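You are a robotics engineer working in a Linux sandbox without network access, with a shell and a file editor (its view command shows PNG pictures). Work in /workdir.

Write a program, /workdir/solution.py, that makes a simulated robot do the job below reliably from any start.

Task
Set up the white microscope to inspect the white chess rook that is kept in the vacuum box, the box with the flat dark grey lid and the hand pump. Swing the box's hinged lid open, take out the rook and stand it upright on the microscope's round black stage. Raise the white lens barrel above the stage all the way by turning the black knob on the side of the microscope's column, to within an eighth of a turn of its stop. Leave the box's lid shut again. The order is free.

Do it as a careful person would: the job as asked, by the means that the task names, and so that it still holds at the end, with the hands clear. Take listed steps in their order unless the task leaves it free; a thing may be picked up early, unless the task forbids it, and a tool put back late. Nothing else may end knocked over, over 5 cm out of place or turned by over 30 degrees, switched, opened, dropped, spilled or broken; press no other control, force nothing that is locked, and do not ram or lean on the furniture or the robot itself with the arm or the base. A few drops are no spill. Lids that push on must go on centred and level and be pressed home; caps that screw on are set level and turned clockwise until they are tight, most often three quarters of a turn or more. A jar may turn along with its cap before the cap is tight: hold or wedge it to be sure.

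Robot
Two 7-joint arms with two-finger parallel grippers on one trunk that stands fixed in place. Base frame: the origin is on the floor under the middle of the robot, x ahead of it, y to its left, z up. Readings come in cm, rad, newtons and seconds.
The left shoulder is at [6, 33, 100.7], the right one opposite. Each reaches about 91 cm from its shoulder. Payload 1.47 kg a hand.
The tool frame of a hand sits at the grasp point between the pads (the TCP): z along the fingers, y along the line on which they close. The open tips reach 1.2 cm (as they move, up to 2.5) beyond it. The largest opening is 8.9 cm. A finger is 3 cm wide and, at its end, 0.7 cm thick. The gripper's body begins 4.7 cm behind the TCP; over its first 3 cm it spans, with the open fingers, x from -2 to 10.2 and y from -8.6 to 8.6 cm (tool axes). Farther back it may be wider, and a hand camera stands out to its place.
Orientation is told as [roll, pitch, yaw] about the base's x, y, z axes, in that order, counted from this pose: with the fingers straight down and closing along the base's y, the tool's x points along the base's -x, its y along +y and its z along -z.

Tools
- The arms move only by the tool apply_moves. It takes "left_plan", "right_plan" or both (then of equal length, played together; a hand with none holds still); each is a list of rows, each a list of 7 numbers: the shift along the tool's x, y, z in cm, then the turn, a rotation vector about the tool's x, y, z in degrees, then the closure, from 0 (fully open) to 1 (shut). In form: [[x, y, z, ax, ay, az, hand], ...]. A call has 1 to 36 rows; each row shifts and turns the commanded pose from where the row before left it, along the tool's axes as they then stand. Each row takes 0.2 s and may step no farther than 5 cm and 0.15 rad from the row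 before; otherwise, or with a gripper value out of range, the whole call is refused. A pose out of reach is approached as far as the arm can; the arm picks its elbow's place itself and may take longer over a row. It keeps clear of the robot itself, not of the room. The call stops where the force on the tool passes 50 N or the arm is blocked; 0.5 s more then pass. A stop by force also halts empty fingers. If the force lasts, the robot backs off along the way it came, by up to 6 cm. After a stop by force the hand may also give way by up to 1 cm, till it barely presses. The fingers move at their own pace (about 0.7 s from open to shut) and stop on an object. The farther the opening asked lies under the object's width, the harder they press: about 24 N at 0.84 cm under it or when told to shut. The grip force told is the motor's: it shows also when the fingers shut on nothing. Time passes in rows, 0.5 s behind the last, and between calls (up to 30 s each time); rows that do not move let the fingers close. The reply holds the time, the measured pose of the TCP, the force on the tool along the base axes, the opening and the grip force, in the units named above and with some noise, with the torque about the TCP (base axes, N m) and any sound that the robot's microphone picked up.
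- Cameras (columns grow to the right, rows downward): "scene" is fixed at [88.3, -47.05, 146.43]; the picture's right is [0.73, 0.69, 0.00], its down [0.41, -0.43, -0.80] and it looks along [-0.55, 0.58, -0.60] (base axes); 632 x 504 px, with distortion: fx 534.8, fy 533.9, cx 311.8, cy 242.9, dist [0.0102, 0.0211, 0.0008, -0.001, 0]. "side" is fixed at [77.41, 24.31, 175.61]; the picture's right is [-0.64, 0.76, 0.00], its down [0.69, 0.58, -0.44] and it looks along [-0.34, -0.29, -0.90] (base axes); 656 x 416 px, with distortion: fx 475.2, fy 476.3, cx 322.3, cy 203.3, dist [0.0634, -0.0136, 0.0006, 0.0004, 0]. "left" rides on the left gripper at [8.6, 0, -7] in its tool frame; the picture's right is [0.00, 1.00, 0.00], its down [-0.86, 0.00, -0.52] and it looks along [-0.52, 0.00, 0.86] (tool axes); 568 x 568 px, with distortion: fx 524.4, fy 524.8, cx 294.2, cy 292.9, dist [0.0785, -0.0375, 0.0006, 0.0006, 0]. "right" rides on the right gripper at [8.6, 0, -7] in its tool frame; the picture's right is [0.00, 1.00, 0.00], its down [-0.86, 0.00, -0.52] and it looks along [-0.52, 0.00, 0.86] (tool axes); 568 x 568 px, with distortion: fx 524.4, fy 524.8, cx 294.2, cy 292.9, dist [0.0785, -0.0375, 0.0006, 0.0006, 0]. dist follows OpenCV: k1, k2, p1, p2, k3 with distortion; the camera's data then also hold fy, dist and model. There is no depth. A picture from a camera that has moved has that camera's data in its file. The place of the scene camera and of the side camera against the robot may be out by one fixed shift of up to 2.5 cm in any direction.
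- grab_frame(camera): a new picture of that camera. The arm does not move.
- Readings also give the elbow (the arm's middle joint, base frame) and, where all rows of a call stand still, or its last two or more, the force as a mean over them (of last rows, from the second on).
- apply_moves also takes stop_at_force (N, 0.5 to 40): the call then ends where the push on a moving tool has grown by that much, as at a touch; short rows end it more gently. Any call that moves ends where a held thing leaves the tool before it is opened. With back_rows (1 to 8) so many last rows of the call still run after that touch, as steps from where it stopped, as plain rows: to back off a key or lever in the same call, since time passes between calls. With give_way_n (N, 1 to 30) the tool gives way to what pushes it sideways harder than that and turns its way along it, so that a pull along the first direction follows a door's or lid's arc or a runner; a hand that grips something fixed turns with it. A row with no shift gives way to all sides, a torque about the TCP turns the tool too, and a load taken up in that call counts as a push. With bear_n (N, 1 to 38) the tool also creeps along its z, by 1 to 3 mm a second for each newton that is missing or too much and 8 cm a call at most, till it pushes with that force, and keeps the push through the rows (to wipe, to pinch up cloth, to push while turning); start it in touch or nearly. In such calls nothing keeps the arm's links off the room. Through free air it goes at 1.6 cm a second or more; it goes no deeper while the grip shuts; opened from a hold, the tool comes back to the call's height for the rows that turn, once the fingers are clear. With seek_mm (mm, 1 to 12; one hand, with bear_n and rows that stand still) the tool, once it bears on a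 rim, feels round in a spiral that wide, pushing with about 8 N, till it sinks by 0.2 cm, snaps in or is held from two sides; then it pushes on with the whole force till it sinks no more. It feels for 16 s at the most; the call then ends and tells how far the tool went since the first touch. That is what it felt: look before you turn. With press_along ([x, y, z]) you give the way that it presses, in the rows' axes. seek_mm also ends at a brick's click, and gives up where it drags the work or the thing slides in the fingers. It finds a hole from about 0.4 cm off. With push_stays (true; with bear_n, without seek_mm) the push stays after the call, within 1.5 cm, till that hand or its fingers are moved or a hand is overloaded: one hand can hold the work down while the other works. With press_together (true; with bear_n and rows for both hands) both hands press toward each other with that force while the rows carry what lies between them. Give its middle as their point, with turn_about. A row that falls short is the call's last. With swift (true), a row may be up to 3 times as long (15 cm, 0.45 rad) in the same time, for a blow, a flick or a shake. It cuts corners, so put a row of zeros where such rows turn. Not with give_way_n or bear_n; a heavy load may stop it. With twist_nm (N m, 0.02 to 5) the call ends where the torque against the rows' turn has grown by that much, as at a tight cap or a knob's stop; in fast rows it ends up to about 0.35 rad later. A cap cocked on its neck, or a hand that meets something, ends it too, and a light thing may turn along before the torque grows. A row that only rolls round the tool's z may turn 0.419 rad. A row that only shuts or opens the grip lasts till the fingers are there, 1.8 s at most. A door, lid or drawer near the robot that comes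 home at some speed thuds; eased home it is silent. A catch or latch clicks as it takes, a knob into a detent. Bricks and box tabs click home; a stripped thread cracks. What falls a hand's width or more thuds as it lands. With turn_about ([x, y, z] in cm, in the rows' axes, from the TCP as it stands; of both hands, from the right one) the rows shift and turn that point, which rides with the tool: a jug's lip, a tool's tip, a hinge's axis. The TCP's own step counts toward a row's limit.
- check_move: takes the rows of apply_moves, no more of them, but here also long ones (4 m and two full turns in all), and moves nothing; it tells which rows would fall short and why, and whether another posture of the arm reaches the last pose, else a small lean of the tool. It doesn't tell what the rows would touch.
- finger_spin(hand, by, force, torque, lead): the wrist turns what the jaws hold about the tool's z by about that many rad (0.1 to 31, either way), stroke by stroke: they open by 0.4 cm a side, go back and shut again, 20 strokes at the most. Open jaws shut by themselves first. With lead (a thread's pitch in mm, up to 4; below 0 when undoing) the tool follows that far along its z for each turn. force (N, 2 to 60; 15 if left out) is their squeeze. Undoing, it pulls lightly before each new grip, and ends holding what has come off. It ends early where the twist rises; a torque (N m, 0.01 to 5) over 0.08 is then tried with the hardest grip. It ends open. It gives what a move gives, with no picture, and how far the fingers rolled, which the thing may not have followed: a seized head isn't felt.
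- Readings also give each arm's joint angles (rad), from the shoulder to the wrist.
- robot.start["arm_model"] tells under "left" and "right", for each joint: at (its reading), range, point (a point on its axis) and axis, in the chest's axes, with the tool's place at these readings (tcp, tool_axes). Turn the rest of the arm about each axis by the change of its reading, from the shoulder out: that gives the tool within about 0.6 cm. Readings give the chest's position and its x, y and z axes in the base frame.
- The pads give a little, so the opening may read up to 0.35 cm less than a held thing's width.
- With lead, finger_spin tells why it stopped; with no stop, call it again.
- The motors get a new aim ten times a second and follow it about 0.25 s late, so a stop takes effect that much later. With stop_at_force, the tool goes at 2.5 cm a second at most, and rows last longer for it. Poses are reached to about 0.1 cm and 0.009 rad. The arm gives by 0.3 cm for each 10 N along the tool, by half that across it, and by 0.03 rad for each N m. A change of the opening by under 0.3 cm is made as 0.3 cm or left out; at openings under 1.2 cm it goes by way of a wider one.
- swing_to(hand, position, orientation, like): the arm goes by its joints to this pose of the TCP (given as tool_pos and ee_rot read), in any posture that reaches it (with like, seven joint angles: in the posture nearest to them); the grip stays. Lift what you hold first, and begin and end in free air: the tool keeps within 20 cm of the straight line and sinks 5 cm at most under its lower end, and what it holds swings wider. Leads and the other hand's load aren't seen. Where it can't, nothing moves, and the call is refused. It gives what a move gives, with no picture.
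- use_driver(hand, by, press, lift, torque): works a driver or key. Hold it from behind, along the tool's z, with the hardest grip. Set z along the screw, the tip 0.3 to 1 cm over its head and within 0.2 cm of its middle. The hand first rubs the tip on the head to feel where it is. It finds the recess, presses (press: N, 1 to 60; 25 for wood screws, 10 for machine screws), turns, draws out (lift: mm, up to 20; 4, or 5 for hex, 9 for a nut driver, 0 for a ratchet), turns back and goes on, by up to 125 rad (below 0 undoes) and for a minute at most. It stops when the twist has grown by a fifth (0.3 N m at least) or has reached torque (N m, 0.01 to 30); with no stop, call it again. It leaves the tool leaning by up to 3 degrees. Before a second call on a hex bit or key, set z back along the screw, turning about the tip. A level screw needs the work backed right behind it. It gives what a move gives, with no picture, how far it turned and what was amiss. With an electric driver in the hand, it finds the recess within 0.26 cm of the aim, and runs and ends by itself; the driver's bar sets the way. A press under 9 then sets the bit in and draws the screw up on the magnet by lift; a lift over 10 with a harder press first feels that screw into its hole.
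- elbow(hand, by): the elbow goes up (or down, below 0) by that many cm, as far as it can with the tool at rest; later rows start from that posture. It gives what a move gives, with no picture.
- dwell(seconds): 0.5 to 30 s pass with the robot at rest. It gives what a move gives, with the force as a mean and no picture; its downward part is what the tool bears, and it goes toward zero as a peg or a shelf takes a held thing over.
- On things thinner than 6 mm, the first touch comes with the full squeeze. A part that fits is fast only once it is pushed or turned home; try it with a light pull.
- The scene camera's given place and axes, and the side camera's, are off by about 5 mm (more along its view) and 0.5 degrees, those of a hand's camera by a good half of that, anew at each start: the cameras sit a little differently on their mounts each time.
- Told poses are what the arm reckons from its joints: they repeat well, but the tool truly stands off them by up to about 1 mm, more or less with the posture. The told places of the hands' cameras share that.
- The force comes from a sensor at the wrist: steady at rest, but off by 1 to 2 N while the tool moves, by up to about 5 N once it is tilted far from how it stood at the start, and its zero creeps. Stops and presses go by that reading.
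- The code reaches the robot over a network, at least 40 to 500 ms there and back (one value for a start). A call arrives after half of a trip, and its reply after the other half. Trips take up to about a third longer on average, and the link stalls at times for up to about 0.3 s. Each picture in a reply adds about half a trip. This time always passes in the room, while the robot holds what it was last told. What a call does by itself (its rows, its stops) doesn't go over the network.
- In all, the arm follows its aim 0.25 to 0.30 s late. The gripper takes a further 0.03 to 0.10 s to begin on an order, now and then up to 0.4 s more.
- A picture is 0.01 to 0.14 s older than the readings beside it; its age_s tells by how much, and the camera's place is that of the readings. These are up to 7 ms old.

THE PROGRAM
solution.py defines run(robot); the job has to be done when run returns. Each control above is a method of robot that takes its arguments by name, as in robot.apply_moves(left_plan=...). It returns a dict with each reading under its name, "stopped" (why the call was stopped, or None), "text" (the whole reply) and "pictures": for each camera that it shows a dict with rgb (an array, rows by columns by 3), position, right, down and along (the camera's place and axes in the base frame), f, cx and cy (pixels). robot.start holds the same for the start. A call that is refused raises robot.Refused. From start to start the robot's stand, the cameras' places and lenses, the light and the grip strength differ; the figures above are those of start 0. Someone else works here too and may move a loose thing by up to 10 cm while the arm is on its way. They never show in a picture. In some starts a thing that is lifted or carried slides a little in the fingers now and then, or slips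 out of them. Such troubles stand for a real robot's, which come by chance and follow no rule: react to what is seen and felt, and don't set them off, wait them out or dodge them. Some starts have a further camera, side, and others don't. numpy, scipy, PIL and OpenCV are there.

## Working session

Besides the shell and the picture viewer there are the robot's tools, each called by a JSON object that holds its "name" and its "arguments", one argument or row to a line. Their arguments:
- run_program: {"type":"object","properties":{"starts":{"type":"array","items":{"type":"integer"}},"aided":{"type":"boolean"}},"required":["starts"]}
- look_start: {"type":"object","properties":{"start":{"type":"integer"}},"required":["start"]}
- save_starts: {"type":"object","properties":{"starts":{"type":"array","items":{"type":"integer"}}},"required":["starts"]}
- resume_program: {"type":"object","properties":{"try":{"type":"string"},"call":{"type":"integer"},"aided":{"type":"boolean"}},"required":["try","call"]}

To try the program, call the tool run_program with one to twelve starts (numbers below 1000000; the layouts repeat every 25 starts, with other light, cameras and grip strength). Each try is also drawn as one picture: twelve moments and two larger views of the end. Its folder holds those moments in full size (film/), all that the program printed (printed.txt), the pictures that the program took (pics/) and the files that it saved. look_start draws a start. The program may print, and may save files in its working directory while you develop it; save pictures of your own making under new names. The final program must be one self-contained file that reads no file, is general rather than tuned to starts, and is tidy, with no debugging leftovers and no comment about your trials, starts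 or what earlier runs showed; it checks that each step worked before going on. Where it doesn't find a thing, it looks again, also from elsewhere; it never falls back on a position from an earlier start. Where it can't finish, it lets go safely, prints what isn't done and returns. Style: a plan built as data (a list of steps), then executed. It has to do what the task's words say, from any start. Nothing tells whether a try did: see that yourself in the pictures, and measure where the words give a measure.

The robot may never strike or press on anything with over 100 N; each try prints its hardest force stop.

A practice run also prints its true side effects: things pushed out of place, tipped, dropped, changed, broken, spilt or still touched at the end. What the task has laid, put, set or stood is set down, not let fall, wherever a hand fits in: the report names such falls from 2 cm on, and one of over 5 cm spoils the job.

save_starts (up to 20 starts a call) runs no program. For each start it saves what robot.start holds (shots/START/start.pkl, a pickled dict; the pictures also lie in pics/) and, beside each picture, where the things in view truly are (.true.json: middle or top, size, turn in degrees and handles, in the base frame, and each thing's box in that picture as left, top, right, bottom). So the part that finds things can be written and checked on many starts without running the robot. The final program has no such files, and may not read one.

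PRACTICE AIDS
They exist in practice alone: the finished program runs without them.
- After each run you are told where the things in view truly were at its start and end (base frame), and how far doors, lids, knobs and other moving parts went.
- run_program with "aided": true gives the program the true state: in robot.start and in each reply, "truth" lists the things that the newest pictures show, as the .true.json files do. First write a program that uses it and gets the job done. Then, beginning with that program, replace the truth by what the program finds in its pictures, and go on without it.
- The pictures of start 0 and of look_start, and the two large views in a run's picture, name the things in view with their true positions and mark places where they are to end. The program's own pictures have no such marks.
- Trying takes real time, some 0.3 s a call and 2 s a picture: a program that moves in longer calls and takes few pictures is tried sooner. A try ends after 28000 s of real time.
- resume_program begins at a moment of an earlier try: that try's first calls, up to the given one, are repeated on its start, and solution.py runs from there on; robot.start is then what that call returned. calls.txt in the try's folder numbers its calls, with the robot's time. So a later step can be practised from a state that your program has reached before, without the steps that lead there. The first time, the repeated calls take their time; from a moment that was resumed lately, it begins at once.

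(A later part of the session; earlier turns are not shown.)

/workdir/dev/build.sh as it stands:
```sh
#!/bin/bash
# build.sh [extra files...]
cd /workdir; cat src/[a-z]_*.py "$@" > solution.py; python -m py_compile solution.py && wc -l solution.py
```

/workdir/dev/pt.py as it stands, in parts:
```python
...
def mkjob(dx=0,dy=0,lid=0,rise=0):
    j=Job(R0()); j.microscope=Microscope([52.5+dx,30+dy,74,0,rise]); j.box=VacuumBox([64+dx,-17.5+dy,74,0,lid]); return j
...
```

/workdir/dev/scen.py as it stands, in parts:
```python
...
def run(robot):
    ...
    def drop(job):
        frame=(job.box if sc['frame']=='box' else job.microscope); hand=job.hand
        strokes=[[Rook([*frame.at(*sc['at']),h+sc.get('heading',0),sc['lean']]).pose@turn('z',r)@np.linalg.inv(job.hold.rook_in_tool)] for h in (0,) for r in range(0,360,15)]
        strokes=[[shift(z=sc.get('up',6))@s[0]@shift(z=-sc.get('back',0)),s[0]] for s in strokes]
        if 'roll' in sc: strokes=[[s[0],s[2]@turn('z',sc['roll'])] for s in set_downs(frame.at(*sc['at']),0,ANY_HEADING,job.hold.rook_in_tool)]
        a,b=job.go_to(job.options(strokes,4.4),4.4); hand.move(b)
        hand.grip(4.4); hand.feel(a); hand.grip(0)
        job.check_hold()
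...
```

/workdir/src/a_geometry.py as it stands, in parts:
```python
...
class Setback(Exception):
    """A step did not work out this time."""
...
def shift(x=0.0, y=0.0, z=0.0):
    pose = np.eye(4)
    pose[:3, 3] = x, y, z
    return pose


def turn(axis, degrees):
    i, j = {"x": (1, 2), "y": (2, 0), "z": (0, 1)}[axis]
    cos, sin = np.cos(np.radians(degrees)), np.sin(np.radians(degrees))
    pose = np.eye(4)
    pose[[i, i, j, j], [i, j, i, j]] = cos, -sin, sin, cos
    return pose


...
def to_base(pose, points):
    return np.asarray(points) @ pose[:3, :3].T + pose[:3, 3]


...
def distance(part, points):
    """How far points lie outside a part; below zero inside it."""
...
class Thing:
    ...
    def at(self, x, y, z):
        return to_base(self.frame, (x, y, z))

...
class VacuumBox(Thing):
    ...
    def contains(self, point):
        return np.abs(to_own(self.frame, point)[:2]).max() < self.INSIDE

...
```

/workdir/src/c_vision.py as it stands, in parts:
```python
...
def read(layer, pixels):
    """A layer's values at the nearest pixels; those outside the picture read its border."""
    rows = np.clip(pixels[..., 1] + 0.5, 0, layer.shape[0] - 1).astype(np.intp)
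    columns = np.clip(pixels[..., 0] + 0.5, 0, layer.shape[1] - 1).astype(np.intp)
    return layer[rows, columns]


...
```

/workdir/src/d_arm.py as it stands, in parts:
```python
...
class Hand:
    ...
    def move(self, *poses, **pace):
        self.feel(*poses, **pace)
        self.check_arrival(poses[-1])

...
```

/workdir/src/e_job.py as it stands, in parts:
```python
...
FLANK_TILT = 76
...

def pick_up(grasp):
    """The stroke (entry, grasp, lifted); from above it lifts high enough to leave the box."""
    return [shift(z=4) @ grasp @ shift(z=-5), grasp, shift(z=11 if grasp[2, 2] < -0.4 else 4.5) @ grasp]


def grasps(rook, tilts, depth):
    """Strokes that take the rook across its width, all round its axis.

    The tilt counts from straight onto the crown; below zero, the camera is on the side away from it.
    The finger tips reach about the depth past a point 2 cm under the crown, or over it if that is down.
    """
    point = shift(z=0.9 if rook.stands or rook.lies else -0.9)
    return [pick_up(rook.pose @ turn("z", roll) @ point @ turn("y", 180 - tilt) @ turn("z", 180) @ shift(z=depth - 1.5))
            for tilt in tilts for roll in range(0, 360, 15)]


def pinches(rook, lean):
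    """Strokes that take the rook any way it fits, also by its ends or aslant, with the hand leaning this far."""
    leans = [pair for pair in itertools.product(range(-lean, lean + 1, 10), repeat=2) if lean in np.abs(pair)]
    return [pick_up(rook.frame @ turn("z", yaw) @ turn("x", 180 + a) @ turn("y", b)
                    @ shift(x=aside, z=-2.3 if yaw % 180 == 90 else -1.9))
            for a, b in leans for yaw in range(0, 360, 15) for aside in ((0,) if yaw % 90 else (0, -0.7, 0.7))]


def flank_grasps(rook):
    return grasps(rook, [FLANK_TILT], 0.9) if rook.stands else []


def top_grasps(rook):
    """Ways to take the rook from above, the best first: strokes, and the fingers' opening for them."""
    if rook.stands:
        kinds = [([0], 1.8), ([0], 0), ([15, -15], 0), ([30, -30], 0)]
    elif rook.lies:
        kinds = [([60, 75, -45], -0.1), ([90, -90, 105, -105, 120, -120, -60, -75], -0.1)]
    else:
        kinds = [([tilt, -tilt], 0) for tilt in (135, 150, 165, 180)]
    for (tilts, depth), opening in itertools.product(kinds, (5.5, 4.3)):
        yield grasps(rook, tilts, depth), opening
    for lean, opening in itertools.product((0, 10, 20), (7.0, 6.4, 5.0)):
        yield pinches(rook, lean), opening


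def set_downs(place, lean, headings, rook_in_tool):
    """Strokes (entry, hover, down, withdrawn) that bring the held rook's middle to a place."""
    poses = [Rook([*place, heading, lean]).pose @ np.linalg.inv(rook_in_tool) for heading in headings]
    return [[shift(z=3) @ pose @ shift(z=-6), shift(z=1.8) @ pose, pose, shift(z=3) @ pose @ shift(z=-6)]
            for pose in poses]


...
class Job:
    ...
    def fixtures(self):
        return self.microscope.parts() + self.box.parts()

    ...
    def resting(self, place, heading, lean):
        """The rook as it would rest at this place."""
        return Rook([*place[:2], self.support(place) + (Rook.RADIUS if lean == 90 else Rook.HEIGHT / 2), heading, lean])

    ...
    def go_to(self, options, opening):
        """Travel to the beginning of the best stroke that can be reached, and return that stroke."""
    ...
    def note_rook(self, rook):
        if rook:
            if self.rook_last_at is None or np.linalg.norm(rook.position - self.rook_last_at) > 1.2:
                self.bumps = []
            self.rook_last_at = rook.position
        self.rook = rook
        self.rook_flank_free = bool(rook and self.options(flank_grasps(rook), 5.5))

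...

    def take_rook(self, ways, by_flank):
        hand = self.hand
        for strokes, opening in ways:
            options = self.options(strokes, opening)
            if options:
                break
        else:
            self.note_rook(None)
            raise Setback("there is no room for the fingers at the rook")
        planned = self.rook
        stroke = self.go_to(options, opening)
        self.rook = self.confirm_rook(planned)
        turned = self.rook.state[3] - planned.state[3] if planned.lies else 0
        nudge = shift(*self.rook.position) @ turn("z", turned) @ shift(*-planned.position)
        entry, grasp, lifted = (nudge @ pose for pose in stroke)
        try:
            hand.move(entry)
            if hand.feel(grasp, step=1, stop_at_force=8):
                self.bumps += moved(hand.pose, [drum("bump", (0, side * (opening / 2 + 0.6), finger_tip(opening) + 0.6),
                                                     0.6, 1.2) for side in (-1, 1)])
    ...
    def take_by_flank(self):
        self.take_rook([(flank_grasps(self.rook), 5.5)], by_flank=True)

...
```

```bash
cd /workdir; python - <<'E'
p='src/e_job.py'; s=open(p).read()
old=s[s.index("def pick_up"):s.index("def set_downs")]
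s=s.replace(old,'''def grasps(rook, tilts, depth):
    """Poses that take the rook across its width, all round its axis.

    The tilt counts from straight onto the crown; below zero, the camera is on the side away from the crown.
    The finger tips reach about the depth past the rook's middle.
    """
    point = shift(z=0.9 if rook.stands or rook.lies else -0.9)
    return [rook.pose @ turn("z", roll) @ point @ turn("y", 180 - tilt) @ turn("z", 180) @ shift(z=depth - 1.5)
            for tilt in tilts for roll in range(0, 360, 15)]


def pinches(rook, lean):
    """Poses that take the rook any way it fits, also by its ends or aslant, with the hand leaning this far."""
    leans = [pair for pair in itertools.product(range(-lean, lean + 1, 10), repeat=2) if lean in np.abs(pair)]
    return [rook.frame @ turn("z", yaw) @ turn("x", 180 + a) @ turn("y", b)
            @ shift(x=aside, z=-2.3 if yaw % 180 == 90 else -1.9)
            for a, b in leans for yaw in range(0, 360, 15) for aside in ((0,) if yaw % 90 else (0, -0.7, 0.7))]


def flank_grasps(rook):
    """Ways to take the rook so that it can be brought in under the lens: poses, and the fingers' opening."""
    return [(grasps(rook, [FLANK_TILT], 0.9), 5.5)] if rook.stands else []


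def top_grasps(rook):
    """Ways to take the rook from above, the best first: poses, and the fingers' opening."""
    if rook.stands:
        kinds = [([0], 1.8), ([0], 0), ([15, -15], 0), ([30, -30], 0)]
    elif rook.lies:
        kinds = [([60, 75, -45], -0.1), ([90, -90, 105, -105, 120, -120, -60, -75], -0.1), ([-30, -135, -150], -0.1)]
    else:
        kinds = [([tilt, -tilt], 0) for tilt in (135, 150, 165, 180)]
    for (tilts, depth), opening in itertools.product(kinds, (5.5, 4.3)):
        yield grasps(rook, tilts, depth), opening
    for lean, opening in itertools.product((0, 10, 20, 40), (7.0, 6.4, 5.0)):
        yield pinches(rook, lean), opening


''')
old=s[s.index("    def take_rook(self"):s.index("        stroke = self.go_to(options, opening)\n        self.rook =")]
s=s.replace(old,'''    def pick_ups(self, ways):
        """Strokes (entry, grasp, lifted) of the first of the ways that has room, and its opening."""
        lift = shift(z=11 if self.box.contains(self.rook.position) else 3)
        for poses, opening in ways:
            strokes = [[shift(z=4) @ pose @ shift(z=-5), pose, lift @ pose] for pose in poses]
            if options := self.options(strokes, opening):
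                return options, opening
        return [], None

    def take_rook(self, ways, by_flank):
        hand, planned = self.hand, self.rook
        options, opening = self.pick_ups(ways)
        if not options:
            self.note_rook(None)
            raise Setback("there is no room for the fingers at the rook")
''')
s=s.replace("self.take_rook([(flank_grasps(self.rook), 5.5)], by_flank=True)","self.take_rook(flank_grasps(self.rook), by_flank=True)")
s=s.replace("bool(rook and self.options(flank_grasps(rook), 5.5))","bool(rook and self.pick_ups(flank_grasps(rook))[0])")
open(p,'w').write(s)
E
cat > /tmp/cov5.py <<'E'
exec(open('dev/pt.py').read())
import sys
j=mkjob(0,-5,99,3.6); rng=np.random.default_rng(int(sys.argv[1]))
def first(k):
    j.rook=k; j.rook_last_at=k.position
    if k.stands and j.pick_ups(flank_grasps(k))[0]: return 'flank'
    for n,w in enumerate(top_grasps(k)):
        if j.pick_ups([w])[0]: return n
for _ in range(22):
    while 1:
        x,y=(rng.uniform(-8,8,2) if sys.argv[1]=='0' else (rng.uniform(-10,30),rng.uniform(-34,-10))); lean=90 if rng.random()<.8 else 0; h=rng.uniform(0,360)*(lean>0)
        k=j.resting(j.microscope.at(x,y,0),h,lean); pts=to_base(k.pose,[(0,0,z) for z in (-1.2,0,1.2)])
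        if min(distance(p,pts).min() for p in j.fixtures() if p.name!='stage')>1.5 and not j.box.contains(k.position): break
    t=time.time(); print(round(x,1),round(y,1),round(h),lean,first(k),'%.0fs'%(time.time()-t),end=' | ',flush=True)
E
python /tmp/cov5.py 0 > /tmp/o3 & python /tmp/cov5.py 1; wait; echo; echo; cat /tmp/o3
```

```text
2.5 -23.8 0 0 flank 0s | 3.2 -15.1 163 90 0 0s | -4.6 -24.3 94 90 0 0s | 20.0 -27.3 353 90 2 0s | 28.5 -16.6 100 90 15 15s | 14.9 -15.4 330 90 9 5s | -8.4 -21.3 22 90 0 0s | 15.7 -13.5 94 90 2 0s | 23.6 -21.8 271 90 9 4s | -4.1 -14.3 283 90 0 0s | -2.3 -14.7 29 90 2 1s | 24.2 -13.3 0 0 flank 0s | 23.4 -27.2 230 90 9 3s | 22.2 -10.9 174 90 12 6s | 25.8 -23.9 9 90 2 0s | 16.9 -11.9 0 0 flank 0s | 16.4 -28.1 76 90 2 1s | 23.3 -32.5 0 0 11 1s | 5.0 -26.4 64 90 0 0s | -5.8 -18.8 261 90 0 0s | 16.2 -23.7 0 0 flank 0s | 22.4 -25.8 71 90 2 0s | 

2.2 -3.7 6 90 12 2s | 5.0 6.6 263 90 None 6s | 5.7 -7.5 63 90 2 0s | 5.8 0.7 152 90 None 6s | 3.0 2.4 140 90 None 6s | -5.8 3.5 112 90 9 2s | 1.1 -2.9 122 90 12 2s | -1.7 6.2 224 90 12 4s | -6.7 5.3 86 90 9 3s | 6.0 -7.1 54 90 2 0s | -0.8 4.7 19 90 12 3s | -1.5 -4.8 209 90 0 0s | -3.2 2.8 339 90 4 1s | -2.2 -6.3 334 90 9 1s | -1.0 7.3 153 90 12 4s | 4.1 -0.0 283 90 None 6s | -1.4 3.8 336 90 12 3s | -3.7 0.6 335 90 2 0s | -7.4 3.7 10 90 2 0s | 3.5 -7.7 185 90 0 0s | -6.0 -3.4 199 90 9 2s | 5.0 1.0 149 90 None 6s | 
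```

```bash
cd /workdir; python - <<'E'
p='src/e_job.py'; s=open(p).read()
old=s[s.index("def pinches"):s.index("def flank_grasps")]
s=s.replace(old,'''def pinches(rook, rolls, pitches):
    """Poses that take the rook any way it fits, also by its ends or aslant, with the hand leaning either way."""
    return [rook.frame @ turn("z", yaw) @ turn("x", 180 + roll) @ turn("y", pitch)
            @ shift(x=aside, z=-2.3 if yaw % 180 == 90 else -1.9)
            for yaw in range(0, 360, 15) for roll in rolls for pitch in pitches
            for aside in ((0,) if yaw % 90 and abs(pitch) < 30 else (0, -0.7, 0.7))]


''')
old=s[s.index("    for lean, opening in itertools.product((0, 10, 20, 40)"):s.index("def set_downs")]
s=s.replace(old,'''    leans = [([0], [0]), ([0, 10, -10], [0, 10, -10, 20, -20]), ([20, -20], [0, 10, -10, 20, -20]),
             ([0], [40, -40, 55, -55, 70, -70])]
    for (rolls, pitches), opening in itertools.product(leans, (7.0, 6.4, 5.0)):
        yield pinches(rook, rolls, pitches), opening


''')
open(p,'w').write(s)
p='dev/scen.py'; s=open(p).read()
s=s.replace("strokes=[[s[0],s[2]@turn('z',sc['roll'])] for s in","strokes=[[s[0],s[2]] for s in").replace("hand.move(b)\n","hand.move(b@turn('z',sc.get('roll',0))@turn('y',sc.get('pitch',0)))\n")
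open(p,'w').write(s)
E
python /tmp/cov5.py 0
cat > dev/scen.json <<'E'
{"29":{"step":"stand the rook on the stage","frame":"mic","at":[0,-2,7.8],"lean":0,"roll":24},
 "30":{"step":"stand the rook on the stage","frame":"mic","at":[0,-5,9],"lean":0,"roll":-24},
 "28":{"step":"set the rook on the bench","frame":"box","at":[-2,8.5,11],"lean":40,"heading":180}
}
E
dev/build.sh dev/devlog.py dev/scen.py
```

```text
2.2 -3.7 6 90 9 1s | 5.0 6.6 263 90 None 5s | 5.7 -7.5 63 90 2 0s | 5.8 0.7 152 90 15 4s | 3.0 2.4 140 90 None 5s | -5.8 3.5 112 90 9 4s | 1.1 -2.9 122 90 9 1s | -1.7 6.2 224 90 9 3s | -6.7 5.3 86 90 9 5s | 6.0 -7.1 54 90 2 0s | -0.8 4.7 19 90 9 2s | -1.5 -4.8 209 90 0 0s | -3.2 2.8 339 90 4 1s | -2.2 -6.3 334 90 9 3s | -1.0 7.3 153 90 9 3s | 4.1 -0.0 283 90 15 4s | -1.4 3.8 336 90 9 2s | -3.7 0.6 335 90 2 0s | -7.4 3.7 10 90 2 1s | 3.5 -7.7 185 90 0 0s | -6.0 -3.4 199 90 9 3s | 5.0 1.0 149 90 None 5s | 1374 solution.py
```

{"name": "run_program", "arguments": {
  "starts": [28,29,30,27],
  "aided": true
}}

```text
start 28: the program ran to its end; ended at 344 s after 163 calls; force stops 0; side effects: none; picture: runs/021_start28/film.png
truly, at the start (base frame, cm): vacuum box lid middle [63.8, -17.5, 84.7], turned to -0.0 degrees (shut 0.0, open 100.0); resin rook middle [64.0, -17.5, 78.2], turned -90.0 degrees; microscope stage top [52.5, 30.0, 77.0], turned -90.0 degrees; microscope focus knob middle [63.0, 25.3, 89.0], turned to 300.0 degrees (shut 0.0, open 300.0); microscope head middle [54.2, 30.0, 88.6], slid to 3.6 (shut 0.0, open 3.7)
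truly, at the end (base frame, cm): vacuum box lid middle [63.8, -17.5, 84.7], turned to -0.0 degrees (shut 0.0, open 100.0); resin rook middle [52.4, 30.1, 79.6], turned -116.0 degrees; microscope stage top [52.5, 30.0, 77.0], turned -90.0 degrees; microscope focus knob middle [63.0, 25.3, 89.0], turned to 3.1 degrees (shut 0.0, open 300.0); microscope head middle [54.2, 30.0, 92.2], slid to 0.04 (shut 0.0, open 3.7); microscope middle [54.0, 30.0, 92.7], turned -90.0 degrees; microscope power switch middle [44.9, 22.8, 78.3], turned to -24.0 degrees (shut -24.0, open 24.0); microscope cord middle [70.4, 20.8, 74.9]; microscope plug middle [80.0, 22.0, 75.3], turned -90.0 degrees; insert press power switch middle [88.4, 2.2, 79.5], turned to -24.0 degrees (shut -24.0, open 24.0); white test lead middle [70.1, 37.4, 74.3]; insert press handle middle [95.3, 9.0, 95.7], slid to -0.0 (shut 0.0, open 6.2); green test lead middle [77.1, 37.4, 74.3]; vacuum box middle [64.0, -21.0, 80.5], turned -90.0 degrees; insert press middle [96.0, 9.0, 88.5], turned -90.0 degrees
truly, parts that move: vacuum box lid turns from 0 (shut) to 100 (open) degrees: -0 at the start, -0 to 98.7 on the way, -0 at the end; microscope focus knob turns from 0 (shut) to 300 (open) degrees: 300 at the start, 3 to 300 on the way, 3.1 at the end; microscope head slides from 0 (shut) to 37 (open) mm: 36 at the start, 0.4 to 36 on the way, 0.4 at the end; microscope power switch turns from -24 (shut) to 24 (open) degrees: -24 at the start, -24 to -24 on the way, -24 at the end; insert press power switch turns from -24 (shut) to 24 (open) degrees: -24 at the start, -24 to -24 on the way, -24 at the end; insert press handle slides from 0 (shut) to 62 (open) mm: -0 at the start, -0 to -0 on the way, -0 at the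 end; white lead first plug latch tab turns from 0 (shut) to 7 (open) degrees: -0 at the start, -0 to -0 on the way, -0 at the end; white lead second plug latch tab turns from 0 (shut) to 7 (open) degrees: -0 at the start, -0 to -0 on the way, -0 at the end
scenario {'step': 'set the rook on the bench', 'frame': 'box', 'at': [-2, 8.5, 11], 'lean': 40, 'heading': 180}
Could not set the rook on the bench: the rook has left the fingers.
Done: the barrel is up, the rook stands on the stage and the lid is shut.

start 29: the program ran to its end; ended at 445 s after 242 calls; force stops 0; side effects: none; picture: runs/021_start29/film.png
truly, at the start (base frame, cm): vacuum box lid middle [58.8, -27.5, 84.7], turned to -0.0 degrees (shut 0.0, open 100.0); resin rook middle [59.0, -27.5, 78.2], turned -90.0 degrees; microscope stage top [47.5, 20.0, 77.0], turned -90.0 degrees; microscope focus knob middle [58.0, 15.3, 89.0], turned to 300.0 degrees (shut 0.0, open 300.0); microscope head middle [49.2, 20.0, 88.6], slid to 3.6 (shut 0.0, open 3.7); microscope power switch middle [39.9, 12.8, 78.3], turned to -24.0 degrees (shut -24.0, open 24.0)
truly, at the end (base frame, cm): vacuum box lid middle [58.8, -27.5, 84.7], turned to -0.0 degrees (shut 0.0, open 100.0); resin rook middle [45.4, -0.1, 76.6], turned 1.0 degrees; microscope stage top [47.5, 20.0, 77.0], turned -90.0 degrees; microscope focus knob middle [58.0, 15.3, 89.0], turned to 2.4 degrees (shut 0.0, open 300.0); vacuum box vent button middle [50.5, -43.7, 79.4], slid to -0.0 (shut 0.0, open 0.3); vacuum pump handle middle [66.0, -44.0, 90.0], slid to -0.0 (shut 0.0, open 7.0); vacuum box middle [59.0, -31.0, 80.5], turned -90.0 degrees; microscope head middle [49.2, 20.0, 92.2], slid to 0.03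 (shut 0.0, open 3.7)
truly, parts that move: vacuum box lid turns from 0 (shut) to 100 (open) degrees: -0 at the start, -0 to 99.3 on the way, -0 at the end; microscope focus knob turns from 0 (shut) to 300 (open) degrees: 300 at the start, 2 to 300 on the way, 2.4 at the end; microscope head slides from 0 (shut) to 37 (open) mm: 36 at the start, 0.2 to 36 on the way, 0.3 at the end; microscope power switch turns from -24 (shut) to 24 (open) degrees: -24 at the start, -24 to -24 on the way, -24 at the end; insert press power switch turns from -24 (shut) to 24 (open) degrees: -24 at the start, -24 to -24 on the way, -24 at the end; insert press handle slides from 0 (shut) to 62 (open) mm: -0 at the start, -0 to -0 on the way, -0 at the end; white lead first plug latch tab turns from 0 (shut) to 7 (open) degrees: -0 at the start, -0 to -0 on the way, -0 at the end; white lead second plug latch tab turns from 0 (shut) to 7 (open) degrees: -0 at the start, -0 to -0 on the way, -0 at the end
scenario {'step': 'stand the rook on the stage', 'frame': 'mic', 'at': [0, -2, 7.8], 'lean': 0, 'roll': 24}
      swing dq0.20 t140 p[52.89 -3.24 88.99] w0.00 F[-3.6  7.6 -1.5] q[ 0.54  0.36  0.02  1.79  0.02  0.99 -1.03] armroom 3.5 stopped (right hand): the held thing left the tool; the commanded pose is now th
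Could not set the rook on the bench: the hand did not get where it should (stopped (right hand): the held thing left the tool; the commanded pose is now the measured one).
      swing dq0.19 t176 p[56.74 -4.56 83.16] w0.00 F[-0.7 -0.1 -0.1] q[ 0.5   0.53  0.01  1.72 -0.01  0.9  -0.63] armroom 5.0 stopped (right hand): the held thing left the tool; the commanded pose is now th
Could not set the rook on the bench: the hand did not get where it should (stopped (right hand): the held thing left the tool; the commanded pose is now the measured one).
Could not set the rook on the bench: the rook is not where it should be.
Could not stand the rook on the stage: the rook has left the fingers.
Could not stand the rook on the stage: something is in the rook's way.
Could not stand the rook on the stage: something is in the rook's way.
Could not stand the rook on the stage: something is in the rook's way.
Could not stand the rook on the stage: something is in the rook's way.
Could not stand the rook on the stage: something is in the rook's way.
Could not stand the rook on the stage: something is in the rook's way.
Could not stand the rook on the stage: something is in the rook's way.
Giving up: cannot stand the rook on the stage.
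Could not put the rook down: something is in the rook's way.
      play5 {'stop_at_force': 6} t396 p[45.78  1.01 81.41] w0.00 F[0.2 0.2 0.1] q[ 0.75  0.41 -0.29  2.48  2.41  1.2  -2.88] armroom 2.5 stopped in row 2 (right hand): the held thing left the tool; the comm
Could not put the rook down: the rook has left the fingers.
Not done: the rook is not on the stage

start 30: the program ran to its end; ended at 359 s after 176 calls; force stops 0; side effects: rook white tipped; rook white is still touched; picture: runs/021_start30/film.png
truly, at the start (base frame, cm): vacuum box lid middle [58.8, -27.5, 84.7], turned to -0.0 degrees (shut 0.0, open 100.0); resin rook middle [59.0, -27.5, 78.2], turned -90.0 degrees; microscope stage top [47.5, 20.0, 77.0], turned -90.0 degrees; microscope focus knob middle [58.0, 15.3, 89.0], turned to 300.0 degrees (shut 0.0, open 300.0); microscope head middle [49.2, 20.0, 88.6], slid to 3.6 (shut 0.0, open 3.7); microscope middle [49.0, 20.0, 92.7], turned -90.0 degrees; microscope power switch middle [39.9, 12.8, 78.3], turned to -24.0 degrees (shut -24.0, open 24.0)
truly, at the end (base frame, cm): vacuum box lid middle [73.1, -27.5, 96.4], turned to 98.3 degrees (shut 0.0, open 100.0); resin rook middle [67.8, 14.5, 78.6], turned -11.0 degrees; microscope stage top [47.5, 20.0, 77.0], turned -90.0 degrees; microscope focus knob middle [58.0, 15.3, 89.0], turned to 3.4 degrees (shut 0.0, open 300.0); microscope cord middle [65.4, 10.8, 74.9]; microscope plug middle [75.1, 11.9, 75.3], turned -89.0 degrees; white test lead middle [65.1, 27.4, 74.3]; green test lead middle [72.1, 27.5, 74.3]; microscope middle [49.0, 20.0, 92.7], turned -90.0 degrees; microscope head middle [49.2, 20.0, 92.2], slid to 0.04 (shut 0.0, open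 3.7); tester remote middle [87.0, 30.0, 75.8], turned -90.0 degrees; white lead first plug middle [67.2, 39.8, 74.6], turned 0.0 degrees; green lead first plug middle [74.2, 39.8, 74.6], turned 0.0 degrees; insert press power switch middle [83.4, -7.8, 79.5], turned to -24.0 degrees (shut -24.0, open 24.0); cable tester test button middle [82.0, 38.0, 78.0], slid to -0.0 (shut 0.0, open 0.3); green lead second plug middle [70.2, 42.4, 74.6], turned 0.0 degrees
truly, parts that move: vacuum box lid turns from 0 (shut) to 100 (open) degrees: -0 at the start, -0 to 98.3 on the way, 98.3 at the end; microscope focus knob turns from 0 (shut) to 300 (open) degrees: 300 at the start, 3.3 to 300 on the way, 3.4 at the end; microscope head slides from 0 (shut) to 37 (open) mm: 36 at the start, 0.4 to 36 on the way, 0.4 at the end; microscope power switch turns from -24 (shut) to 24 (open) degrees: -24 at the start, -24 to -24 on the way, -24 at the end; insert press power switch turns from -24 (shut) to 24 (open) degrees: -24 at the start, -24 to -24 on the way, -24 at the end; insert press handle slides from 0 (shut) to 62 (open) mm: -0 at the start, -0 to -0 on the way, -0 at the end; white lead first plug latch tab turns from 0 (shut) to 7 (open) degrees: -0 at the start, -0 to -0 on the way, -0 at the end; white lead second plug latch tab turns from 0 (shut) to 7 (open) degrees: -0 at the start, -0 to -0 on the way, -0 at the end
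scenario {'step': 'stand the rook on the stage', 'frame': 'mic', 'at': [0, -5, 9], 'lean': 0, 'roll': -24}
      swing dq0.01 t136 p[ 55.75 -10.58  90.99] w0.00 F[0.3 0.2 0. ] q[ 0.44  0.3  -0.01  1.82 -0.    1.02 -0.99] armroom 5.2 stopped (right hand): the held thing left the tool; the commanded pose is now th
Could not set the rook on the bench: the hand did not get where it should (stopped (right hand): the held thing left the tool; the commanded pose is now the measured one).
Could not stand the rook on the stage: the rook has left the fingers.
      play2  t282 p[68.31 13.12 79.93] w0.00 F[-0.3  0.4 -0.1] q[0.57 1.15 0.01 0.83 0.33 0.9  1.73] armroom 2.3 stopped in row 2 (right hand): the held thing left the tool; the commanded pose is now the  i
Could not take the rook from above: the hand did not get where it should (stopped in row 2 (right hand): the held thing left the tool; the commanded pose is now the measured one).
Could not set the rook on the bench: there is no clear way for the arm.
Could not set the rook on the bench: there is no clear way for the arm.
Could not set the rook on the bench: there is no clear way for the arm.
Could not set the rook on the bench: there is no clear way for the arm.
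Could not set the rook on the bench: there is no clear way for the arm.
Giving up: cannot set the rook on the bench.
Could not put the rook down: there is no clear way for the arm.
Could not put the rook down: there is no clear way for the arm.
Could not put the rook down: there is no clear way for the arm.
Giving up: cannot put the rook down.
Not done: the rook is not on the stage; the lid is not shut

start 27: the program ran to its end; ended at 295 s after 153 calls; force stops 0; side effects: none; picture: runs/021_start27/film.png
truly, at the start (base frame, cm): vacuum box lid middle [58.8, -27.5, 84.7], turned to -0.0 degrees (shut 0.0, open 100.0); resin rook middle [59.0, -27.5, 78.2], turned -90.0 degrees; microscope stage top [47.5, 20.0, 77.0], turned -90.0 degrees; microscope focus knob middle [58.0, 15.3, 89.0], turned to 300.0 degrees (shut 0.0, open 300.0); microscope head middle [49.2, 20.0, 88.6], slid to 3.6 (shut 0.0, open 3.7); microscope middle [49.0, 20.0, 92.7], turned -90.0 degrees
truly, at the end (base frame, cm): vacuum box lid middle [58.7, -27.4, 84.7], turned to -0.0 degrees (shut 0.0, open 100.0); resin rook middle [47.6, 20.0, 79.6], turned -33.0 degrees; microscope stage top [47.5, 20.0, 77.0], turned -90.0 degrees; microscope focus knob middle [58.0, 15.3, 89.0], turned to 3.4 degrees (shut 0.0, open 300.0); microscope head middle [49.2, 20.0, 92.2], slid to 0.04 (shut 0.0, open 3.7); microscope middle [49.0, 20.0, 92.7], turned -90.0 degrees; microscope power switch middle [40.0, 12.8, 78.3], turned to -24.0 degrees (shut -24.0, open 24.0); microscope cord middle [65.4, 10.8, 74.9]; microscope plug middle [75.0, 12.0, 75.3], turned -90.0 degrees; insert press power switch middle [83.4, -7.8, 79.5], turned to -24.0 degrees (shut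 -24.0, open 24.0); white test lead middle [65.1, 27.4, 74.3]; insert press handle middle [90.3, -1.0, 95.7], slid to -0.0 (shut 0.0, open 6.2); green test lead middle [72.1, 27.4, 74.3]; vacuum box middle [58.9, -30.9, 80.5], turned -90.0 degrees; insert press middle [91.0, -1.0, 88.5], turned -90.0 degrees; white lead first plug middle [67.2, 39.8, 74.6], turned 0.0 degrees
truly, parts that move: vacuum box lid turns from 0 (shut) to 100 (open) degrees: -0 at the start, -0 to 100 on the way, -0 at the end; microscope focus knob turns from 0 (shut) to 300 (open) degrees: 300 at the start, 3.3 to 300 on the way, 3.4 at the end; microscope head slides from 0 (shut) to 37 (open) mm: 36 at the start, 0.4 to 36 on the way, 0.4 at the end; microscope power switch turns from -24 (shut) to 24 (open) degrees: -24 at the start, -24 to -24 on the way, -24 at the end; insert press power switch turns from -24 (shut) to 24 (open) degrees: -24 at the start, -24 to -24 on the way, -24 at the end; insert press handle slides from 0 (shut) to 62 (open) mm: -0 at the start, -0 to -0 on the way, -0 at the end; white lead first plug latch tab turns from 0 (shut) to 7 (open) degrees: -0 at the start, -0 to -0 on the way, -0 at the end; white lead second plug latch tab turns from 0 (shut) to 7 (open) degrees: -0 at the start, -0 to -0 on the way, -0 at the end
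scenario None
Could not take the rook by its flank: the rook is not where it should be.
      play8 {'stop_at_force': 8} t188 p[42.94  3.7  78.86] w5.43 F[-0.2  0.  -0.6] q[ 0.18  1.09  0.32  1.31  0.68  1.67 -2.44] armroom 1.8 stopped in row 8 (right hand): the arm was blocked (forearm on som
Could not take the rook by its flank: something is in the fingers' way.
Done: the barrel is up, the rook stands on the stage and the lid is shut.
```

```bash
cd /workdir; sed -n '/by its flank/,/stand the rook/p' runs/021_start27/moves.txt | cut -c1-260 | head -48
```

```text
>> take the rook by its flank
swing dq0.04 t154 p[37.53  5.86 83.66] w4.65 F[-0.3  0.3  0.3] q[ 0.74  0.35 -0.04  2.01  0.6   0.98 -1.44] armroom 6.2  
swing dq0.01 t156 p[33.39  8.75 85.35] w4.65 F[0.  1.4 0.6] q[ 0.85  0.3  -0.2   2.21  1.27  1.05 -1.89] armroom 9.1  
swing dq0.05 t157 p[37.05  8.71 84.93] w4.65 F[ 0.   2.3 -0.2] q[ 0.88  0.31 -0.27  2.4   1.97  1.1  -2.4 ] armroom 7.7  
swing dq0.04 t159 p[44.64  0.43 82.81] w4.65 F[ 0.5  2.8 -0.5] q[ 0.96  0.33 -0.4   2.59  2.67  1.16 -2.91] armroom 5.4  
play2  t160 p[44.62  0.46 82.81] w5.43 F[ 0.5  3.  -0.4] q[ 0.96  0.33 -0.4   2.59  2.67  1.16 -2.91] armroom 5.4  
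   v15 rook None true [ 40.9   4.5  76.6 -48.    0. ]
cpu 0.4
play3  t162 p[44.62  0.46 82.81] w5.43 F[ 0.4  3.  -0.5] q[ 0.96  0.33 -0.4   2.59  2.67  1.16 -2.91] armroom 5.4  
>> find the rook
swing dq0.03 t164 p[40.16  7.67 90.53] w5.43 F[-0.2  2.9 -0.8] q[ 0.86  0.19 -0.29  2.46  2.13  1.12 -2.63] armroom 9.2  
swing dq0.06 t165 p[36.66  8.8  96.56] w5.43 F[-0.1  2.2 -0.1] q[ 0.86  0.07 -0.29  2.33  1.58  1.11 -2.34] armroom 14.6  
swing dq0.13 t167 p[ 36.92   5.8  101.09] w5.43 F[-0.3  1.8  0.3] q[ 0.86 -0.07 -0.28  2.2   1.03  1.07 -2.06] armroom 14.3  
swing dq0.02 t168 p[ 41.3    0.33 107.23] w5.43 F[-0.1  1.3  0.5] q[ 0.63 -0.19 -0.05  2.07  0.51  1.06 -1.78] armroom 16.6  
play2  t170 p[ 41.29   0.35 107.23] w8.85 F[-0.2  1.4  0.3] q[ 0.63 -0.19 -0.05  2.07  0.51  1.06 -1.78] armroom 16.6  
   v16 rook [40.93  4.47 76.56  0.    0.  ] score 0.87 0.79 true [ 40.9   4.5  76.6 -48.    0. ]
swing dq0.02 t176 p[ 39.39   0.75 102.43] w8.85 F[-0.3  1.6  0.4] q[ 0.65 -0.21 -0.03  2.23  0.56  0.92 -1.83] armroom 16.4  
swing dq0.04 t176 p[37.21  0.31 97.6 ] w8.85 F[-0.1  1.5  0.3] q[ 0.67 -0.23 -0.01  2.38  0.62  0.78 -1.89] armroom 18.1  
   v17 rook [40.93  4.42 76.56  0.    0.  ] score 1.00 0.83 true [ 40.9   4.5  76.6 -48.    0. ]
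cpu 6.3
>> take the rook by its flank
play2  t180 p[37.21  0.26 97.6 ] w5.43 F[-0.1  1.4  0.2] q[ 0.67 -0.23 -0.01  2.38  0.62  0.78 -1.89] armroom 18.1  
swing dq0.03 t182 p[41.34  4.86 89.47] w5.43 F[-0.2  0.2  0.1] q[ 0.39  0.43  0.18  1.78  0.64  1.29 -2.12] armroom 7.5  
swing dq0.01 t183 p[45.66  1.67 82.84] w5.43 F[-0.5 -0.2 -0.6] q[ 0.15  1.1   0.31  1.19  0.68  1.81 -2.37] armroom 2.1  
   v18 rook [40.97  4.5  76.56  0.    0.  ] score 0.90 0.90 true [ 40.9   4.5  76.6 -48.    0. ]
play1  t185 p[45.6   1.86 82.83] w5.43 F[-0.6  0.1 -0.6] q[ 0.15  1.11  0.31  1.18  0.69  1.81 -2.37] armroom 2.1  
play8 {'stop_at_force': 8} t188 p[42.94  3.7  78.86] w5.43 F[-0.2  0.  -0.6] q[ 0.18  1.09  0.32  1.31  0.68  1.67 -2.44] armroom 1.8 stopped in row 8 (right hand): the arm was blocked (forearm on something outside); the com 
play3  t189 p[45.6   1.74 82.73] w5.43 F[-0.2 -0.1 -0.4] q[ 0.14  1.11  0.33  1.19  0.67  1.8  -2.37] armroom 2.0  
cpu 0.6
play3  t191 p[45.68  1.73 82.79] w5.43 F[-0.2 -0.1 -0.3] q[ 0.13  1.11  0.33  1.19  0.67  1.81 -2.37] armroom 1.9  
>> find the rook
swing dq0.01 t193 p[41.61  3.84 94.19] w5.43 F[-0.4 -0.9  0.3] q[ 0.38  0.62  0.23  1.37  0.44  1.72 -2.38] armroom 4.5  
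swing dq0.02 t194 p[ 36.45   2.94 107.84] w5.43 F[-0.6 -0.3  0. ] q[ 0.63  0.12  0.13  1.57  0.22  1.63 -2.4 ] armroom 13.8  
play2  t196 p[ 36.45   2.97 107.88] w8.85 F[-0.3 -0.1  0. ] q[ 0.63  0.12  0.13  1.57  0.22  1.63 -2.4 ] armroom 13.9  
   v19 rook [40.9   4.55 76.56  0.    0.  ] score 1.00 0.87 true [ 40.9   4.5  76.6 -48.    0. ]
swing dq0.01 t201 p[ 37.88   3.43 103.08] w8.85 F[-0.4 -0.1 -0.1] q[ 0.62  0.17  0.13  1.65  0.21  1.52 -2.43] armroom 10.4  
swing dq0.01 t202 p[38.94  3.48 98.21] w8.85 F[-0.5 -0.4 -0.2] q[ 0.61  0.21  0.13  1.73  0.2   1.4  -2.46] armroom 8.0  
   v20 rook [40.96  4.57 76.56  0.    0.  ] score 1.00 0.84 true [ 40.9   4.5  76.6 -48.    0. ]
cpu 6.0
>> take the rook by its flank
play2  t205 p[38.97  3.56 98.24] w5.43 F[-0.6 -0.3 -0.1] q[ 0.61  0.21  0.13  1.73  0.2   1.39 -2.46] armroom 8.0  
swing dq0.04 t207 p[32.52  5.91 93.54] w5.43 F[-0.7  0.2 -0.1] q[ 0.58  0.23  0.08  1.96  0.69  1.35 -2.57] armroom 10.5  
swing dq0.04 t208 p[31.18  7.81 91.32] w5.43 F[-0.5  1.  -0.1] q[ 0.59  0.25 -0.01  2.18  1.19  1.31 -2.68] armroom 14.0  
swing dq0.01 t210 p[34.74  6.39 88.22] w5.43 F[ 0.1  2.1 -0.1] q[ 0.66  0.27 -0.16  2.41  1.7   1.28 -2.79] armroom 7.0  
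swing dq0.01 t211 p[39.56 -0.72 82.8 ] w5.43 F[ 0.1  2.7 -0.3] q[ 0.65  0.28 -0.24  2.63  2.19  1.24 -2.9 ] armroom 5.8  
   v21 rook [40.84  4.41 76.56  0.    0.  ] score 0.95 0.92 true [ 40.9   4.5  76.6 -48.    0. ]
play1  t212 p[39.46 -0.76 82.81] w5.43 F[ 0.1  2.9 -0.4] q[ 0.65  0.28 -0.24  2.64  2.19  1.24 -2.91] armroom 5.9  
play8 {'stop_at_force': 8} t216 p[40.67  3.88 77.62] w5.43 F[ 0.2  2.6 -0.5] q[ 0.69  0.53 -0.16  2.47  2.33  1.28 -2.97] armroom 2.1  
```

```bash
cd /workdir; sed -n '/set the rook on the bench/,$p' runs/021_start29/moves.txt | grep -v '^cpu' | grep -vE '^swing.*armroom [0-9.]+ *$' | sed -E 's/ q\[[^]]*\]//; s/armroom [-0-9.]+//' | cut -c1-200 | sed -n 1,90p
```

```text
>> set the rook on the bench
swing dq0.00 t139 p[ 56.13 -10.45  91.19] w3.07 F[ 0.4  0.2 -0.1]    inhand [-0.17 -0.11 -0.01] tilt 0.0
swing dq0.20 t140 p[52.89 -3.24 88.99] w0.00 F[-3.6  7.6 -1.5]  stopped (right hand): the held thing left the tool; the commanded pose is now the measured ['heard: thud'] inhand [-7.26  8.43 12.55] ti
play3  t141 p[53.47 -3.96 89.26] w0.00 F[ 0.1 -0.3  0.3]    inhand [-6.32  7.8  12.97] tilt 90.0
play2  t143 p[53.47 -3.96 89.26] w4.64 F[ 0.  -0.1  0.2]   
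play4 {'stop_at_force': 8} t147 p[53.45 -4.   98.31] w4.67 F[-0.3  0.   0.2]   
>> find the rook
play2  t152 p[ 47.19  -8.67 107.43] w8.88 F[0.2 0.1 0.1]   
   v14 rook [ 61.12 -10.22  75.66  -0.91  90.  ] score 0.99 0.94 true [ 61.1 -10.3  75.6 -91.   90. ]
   v15 rook [ 61.16 -10.2   75.66  -0.84  90.  ] score 0.95 0.84 true [ 61.1 -10.3  75.6 -91.   90. ]
>> take the rook from above
play2  t162 p[ 55.67 -14.86  97.24] w6.96 F[ 0.4  0.  -0.1]   
   v16 rook [ 61.18 -10.18  75.66  -0.98  90.  ] score 0.95 0.77 true [ 61.1 -10.3  75.6 -91.   90. ]
play1  t166 p[ 61.16 -10.91  86.98] w6.96 F[ 0.2 -0.3  0.1]   
play10 {'stop_at_force': 8} t171 p[ 61.09 -10.9   77.95] w6.96 F[ 0.1 -0.1  0.3]   
play2  t172 p[ 61.09 -10.9   77.99] w5.20 F[ 0.2 -0.1  0.1]   
play2  t173 p[ 61.16 -10.88  80.86] w5.20 F[ 0.1  0.  -0.2]    inhand [-0.12 -0.07  0.16] tilt 90.0
>> set the rook on the bench
swing dq0.19 t176 p[56.74 -4.56 83.16] w0.00 F[-0.7 -0.1 -0.1]  stopped (right hand): the held thing left the tool; the commanded pose is now the measured  inhand [-7.71  4.65  5.39] tilt 90.0
play3  t178 p[56.79 -4.43 83.25] w0.00 F[ 0.3 -0.2 -0.1]    inhand [-7.89  4.59  5.48] tilt 90.0
play2  t179 p[56.79 -4.43 83.25] w6.80 F[ 0.3  0.  -0.1]   
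play4 {'stop_at_force': 8} t184 p[56.81 -4.4  92.29] w6.85 F[ 0.1 -0.2  0.1]   
>> find the rook
play2  t189 p[ 50.78  -8.49 107.44] w8.88 F[ 0.1 -0.1  0. ]   
   v17 rook [ 58.01 -12.82  75.66  -1.05  90.  ] score 0.99 0.91 true [ 58.  -12.9  75.5  89.   90. ]
   v18 rook [ 58.05 -12.86  75.66  -1.31  90.  ] score 0.97 0.85 true [ 58.  -12.9  75.5  89.   90. ]
>> take the rook from above
play2  t199 p[ 52.6  -17.53  97.26] w7.01 F[ 0.4 -0.2  0.2]   
   v19 rook [ 58.06 -12.76  75.66  -1.34  90.  ] score 0.96 0.80 true [ 58.  -12.9  75.5  89.   90. ]
play1  t203 p[ 58.02 -12.07  86.96] w7.01 F[ 0.  -0.1  0.4]   
play10 {'stop_at_force': 8} t208 p[ 58.16 -12.08  77.98] w7.01 F[0.4 0.  0.3]   
play2  t209 p[ 58.15 -12.07  77.99] w5.25 F[0.2 0.  0.1]   
play2  t210 p[ 58.12 -12.1   80.94] w5.25 F[ 0.2 -0.1 -0.1]    inhand [-0.09 -0.11  0.14] tilt 90.0
>> set the rook on the bench
swing dq0.01 t213 p[56.3  -7.52 82.45] w5.25 F[ 0.2 -0.1 -0.2]    inhand [-0.15 -0.07  0.15] tilt 90.0
swing dq0.00 t215 p[54.   -3.22 83.93] w5.25 F[ 0.2 -0.3 -0.1]    inhand [-0.28 -0.07  0.13] tilt 90.0
swing dq0.01 t217 p[51.35  0.89 85.48] w5.25 F[ 0.  -0.2 -0.2]    inhand [-0.24  0.06  0.18] tilt 90.0
swing dq0.01 t218 p[48.28  4.67 87.02] w5.25 F[ 0.3 -0.2 -0.1]    inhand [-0.24  0.13  0.13] tilt 90.0
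play5 {'stop_at_force': 6} t222 p[48.28  4.65 79.74] w5.25 F[0.  0.1 0. ]    inhand [-0.25  0.12  0.15] tilt 90.0
play10 {'stop_at_force': 3} t224 p[48.31  4.69 77.99] w5.25 F[0.1 0.2 0.7]  stopped in row 8 (right hand): the force on the tool changed by as much as was asked; the   inhand [-0.17  0.12  0.2 ] tilt 
play2  t225 p[48.3   4.69 78.  ] w6.80 F[ 0.   0.  -0.1]    inhand [-3.13  0.2   0.15] tilt 90.0
play6  t227 p[48.16  4.56 86.91] w6.80 F[-0.2  0.1  0.1]   
   v20 rook [  45.22    6.88   75.66 -123.18   90.  ] score 0.95 0.81 true [ 45.    6.8  75.6 147.   90. ]
play3  t229 p[48.17  4.57 86.95] w6.80 F[-0.1 -0.2  0.3]   
>> find the rook
play2  t233 p[ 36.02   3.71 106.1 ] w8.88 F[ 0.1 -0.1  0.1]   
   v21 rook [ 45.19   7.07  75.66 236.68  90.  ] score 0.99 0.89 true [ 45.    6.8  75.6 147.   90. ]
   v22 rook [ 45.12   7.    75.66 236.47  90.  ] score 0.98 0.87 true [ 45.    6.8  75.6 147.   90. ]
>> take the rook from above
play2  t243 p[36.08  6.11 96.48] w5.47 F[0.4 0.1 0.2]   
   v23 rook [ 45.13   6.73  75.66 236.32  90.  ] score 0.84 0.93 true [ 45.    6.8  75.6 147.   90. ]
play1  t250 p[42.78  3.27 85.37] w5.47 F[0.  0.  0.2]   
play9 {'stop_at_force': 8} t254 p[44.21  5.33 77.12] w5.47 F[0.1 0.1 0.4]   
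play2  t256 p[44.16  5.29 77.08] w3.07 F[ 0.2 -0.3  0.2]   
play2  t257 p[44.12  5.3  80.01] w3.07 F[ 0.  -0.4  0. ]    inhand [0.14 0.12 0.05] tilt 90.0
>> set the rook on the bench
swing dq0.01 t260 p[44.13  5.22 85.99] w3.07 F[ 0.3 -0.2  0. ]    inhand [0.11 0.04 0.05] tilt 90.0
swing dq0.04 t262 p[45.56  6.12 84.75] w3.07 F[ 0.2 -0.3  0.4]    inhand [0.09 0.13 0.13] tilt 86.0
swing dq0.06 t263 p[46.86  7.16 84.59] w3.07 F[-0.1 -0.1 -0.1]    inhand [0.01 0.07 0.13] tilt 84.0
swing dq0.03 t265 p[48.45  7.95 85.87] w3.07 F[-0.2 -0.2 -0.1]    inhand [-0.04  0.09  0.11] tilt 76.0
swing dq0.01 t267 p[49.61  6.12 84.91] w3.07 F[-0.1 -0.2 -0.1]    inhand [-0.1   0.02  0.1 ] tilt 58.0
swing dq0.01 t269 p[50.64  3.4  84.33] w3.07 F[ 0.   0.1 -0.2]    inhand [-0.03 -0.02  0.14] tilt 32.0
swing dq0.05 t270 p[51.58 -0.21 84.39] w3.07 F[0.2 0.  0.1]    inhand [ 0.01 -0.08  0.19] tilt 0.0
play5 {'stop_at_force': 6} t274 p[48.34  3.96 80.25] w3.07 F[ 0.  -0.4  0. ]    inhand [ 0.   -0.08  0.1 ] tilt 0.0
play10 {'stop_at_force': 3} t276 p[48.49  3.97 78.4 ] w3.07 F[-0.1 -0.6  0.5]  stopped in row 9 (right hand): the force on the tool changed by as much as was asked; the   inhand [-0.03 -0.15  0.15] ti
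play2  t277 p[48.49  3.96 78.4 ] w4.64 F[-0.1 -0.4  0.2]    inhand [-0.05 -0.06  0.1 ] tilt 0.0
play6  t279 p[51.56 -0.23 84.44] w4.64 F[-0.4 -0.4  0. ]   
   v24 rook [  47.66    5.2    76.71 -163.78    0.  ] score 0.96 0.77 true [47.6  5.1 76.6 30.   0. ]
>> take the rook by its flank
play2  t287 p[45.    0.41 82.96] w5.44 F[ 0.1 -0.2  0.3]   
   v25 rook [  47.64    5.2    76.71 -163.78    0.  ] score 0.89 0.90 true [47.6  5.1 76.6 30.   0. ]
play1  t288 p[45.12  0.46 82.96] w5.44 F[ 0.2 -0.2  0.2]   
play8 {'stop_at_force': 8} t291 p[47.33  4.72 77.7 ] w5.44 F[ 0.  -0.2  0.2]   
play2  t293 p[47.33  4.7  77.7 ] w3.07 F[-0.1 -0.2  0.2]   
play3  t294 p[47.36  4.71 80.81] w3.07 F[0.  0.5 0.3]    inhand [-0.08 -0.11 -0.07] tilt 0.0
>> SCENARIO
swing dq0.02 t296 p[47.24  9.46 84.22] w3.07 F[-0.3 -0.3  0.3]    inhand [-0.1  -0.04 -0.05] tilt 2.0
swing dq0.02 t297 p[47.56 11.7  87.36] w3.07 F[-0.4  0.4  0.2]    inhand [-0.13 -0.06 -0.05] tilt 0.0
play4  t299 p[47.66 17.53 82.96] w3.07 F[ 0.3 -1.2 -0.1]    inhand [-0.13 -0.06 -0.01] tilt 24.0
play2  t300 p[47.61 17.49 83.  ] w4.40 F[-0.3 -0.1  0.1]    inhand [-2.64  0.04  0.31] tilt 0.0
play4  t302 p[47.63 11.66 87.43] w4.40 F[0.2 0.  0.3]    inhand [-5.26 -1.42  7.02] tilt 0.0
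play2  t303 p[47.64 11.68 87.4 ] w0.00 F[ 0.1 -0.1  0. ]    inhand [-5.23 -1.42  7.  ] tilt 0.0
play3  t304 p[47.64 11.68 87.41] w0.00 F[ 0.  -0.1  0. ]    inhand [-5.24 -1.42  7.01] tilt 0.0
play2  t306 p[47.64 11.67 87.4 ] w4.67 F[0.1 0.  0.1]   
play3 {'stop_at_force': 8} t310 p[47.7   5.87 91.8 ] w4.67 F[-0.1  0.   0.2]   
>> find the rook
play2  t315 p[ 41.34   7.6  110.4 ] w8.88 F[-0.1 -0.2  0. ]   
   v26 rook [46.36 17.94 79.71  0.    0.  ] score 0.99 0.82 true [46.2 17.8 79.6 40.   0. ]
   v27 rook [46.39 17.95 79.71  0.    0.  ] score 0.99 0.81 true [46.2 17.8 79.6 40.   0. ]
>> take the rook by its flank
```

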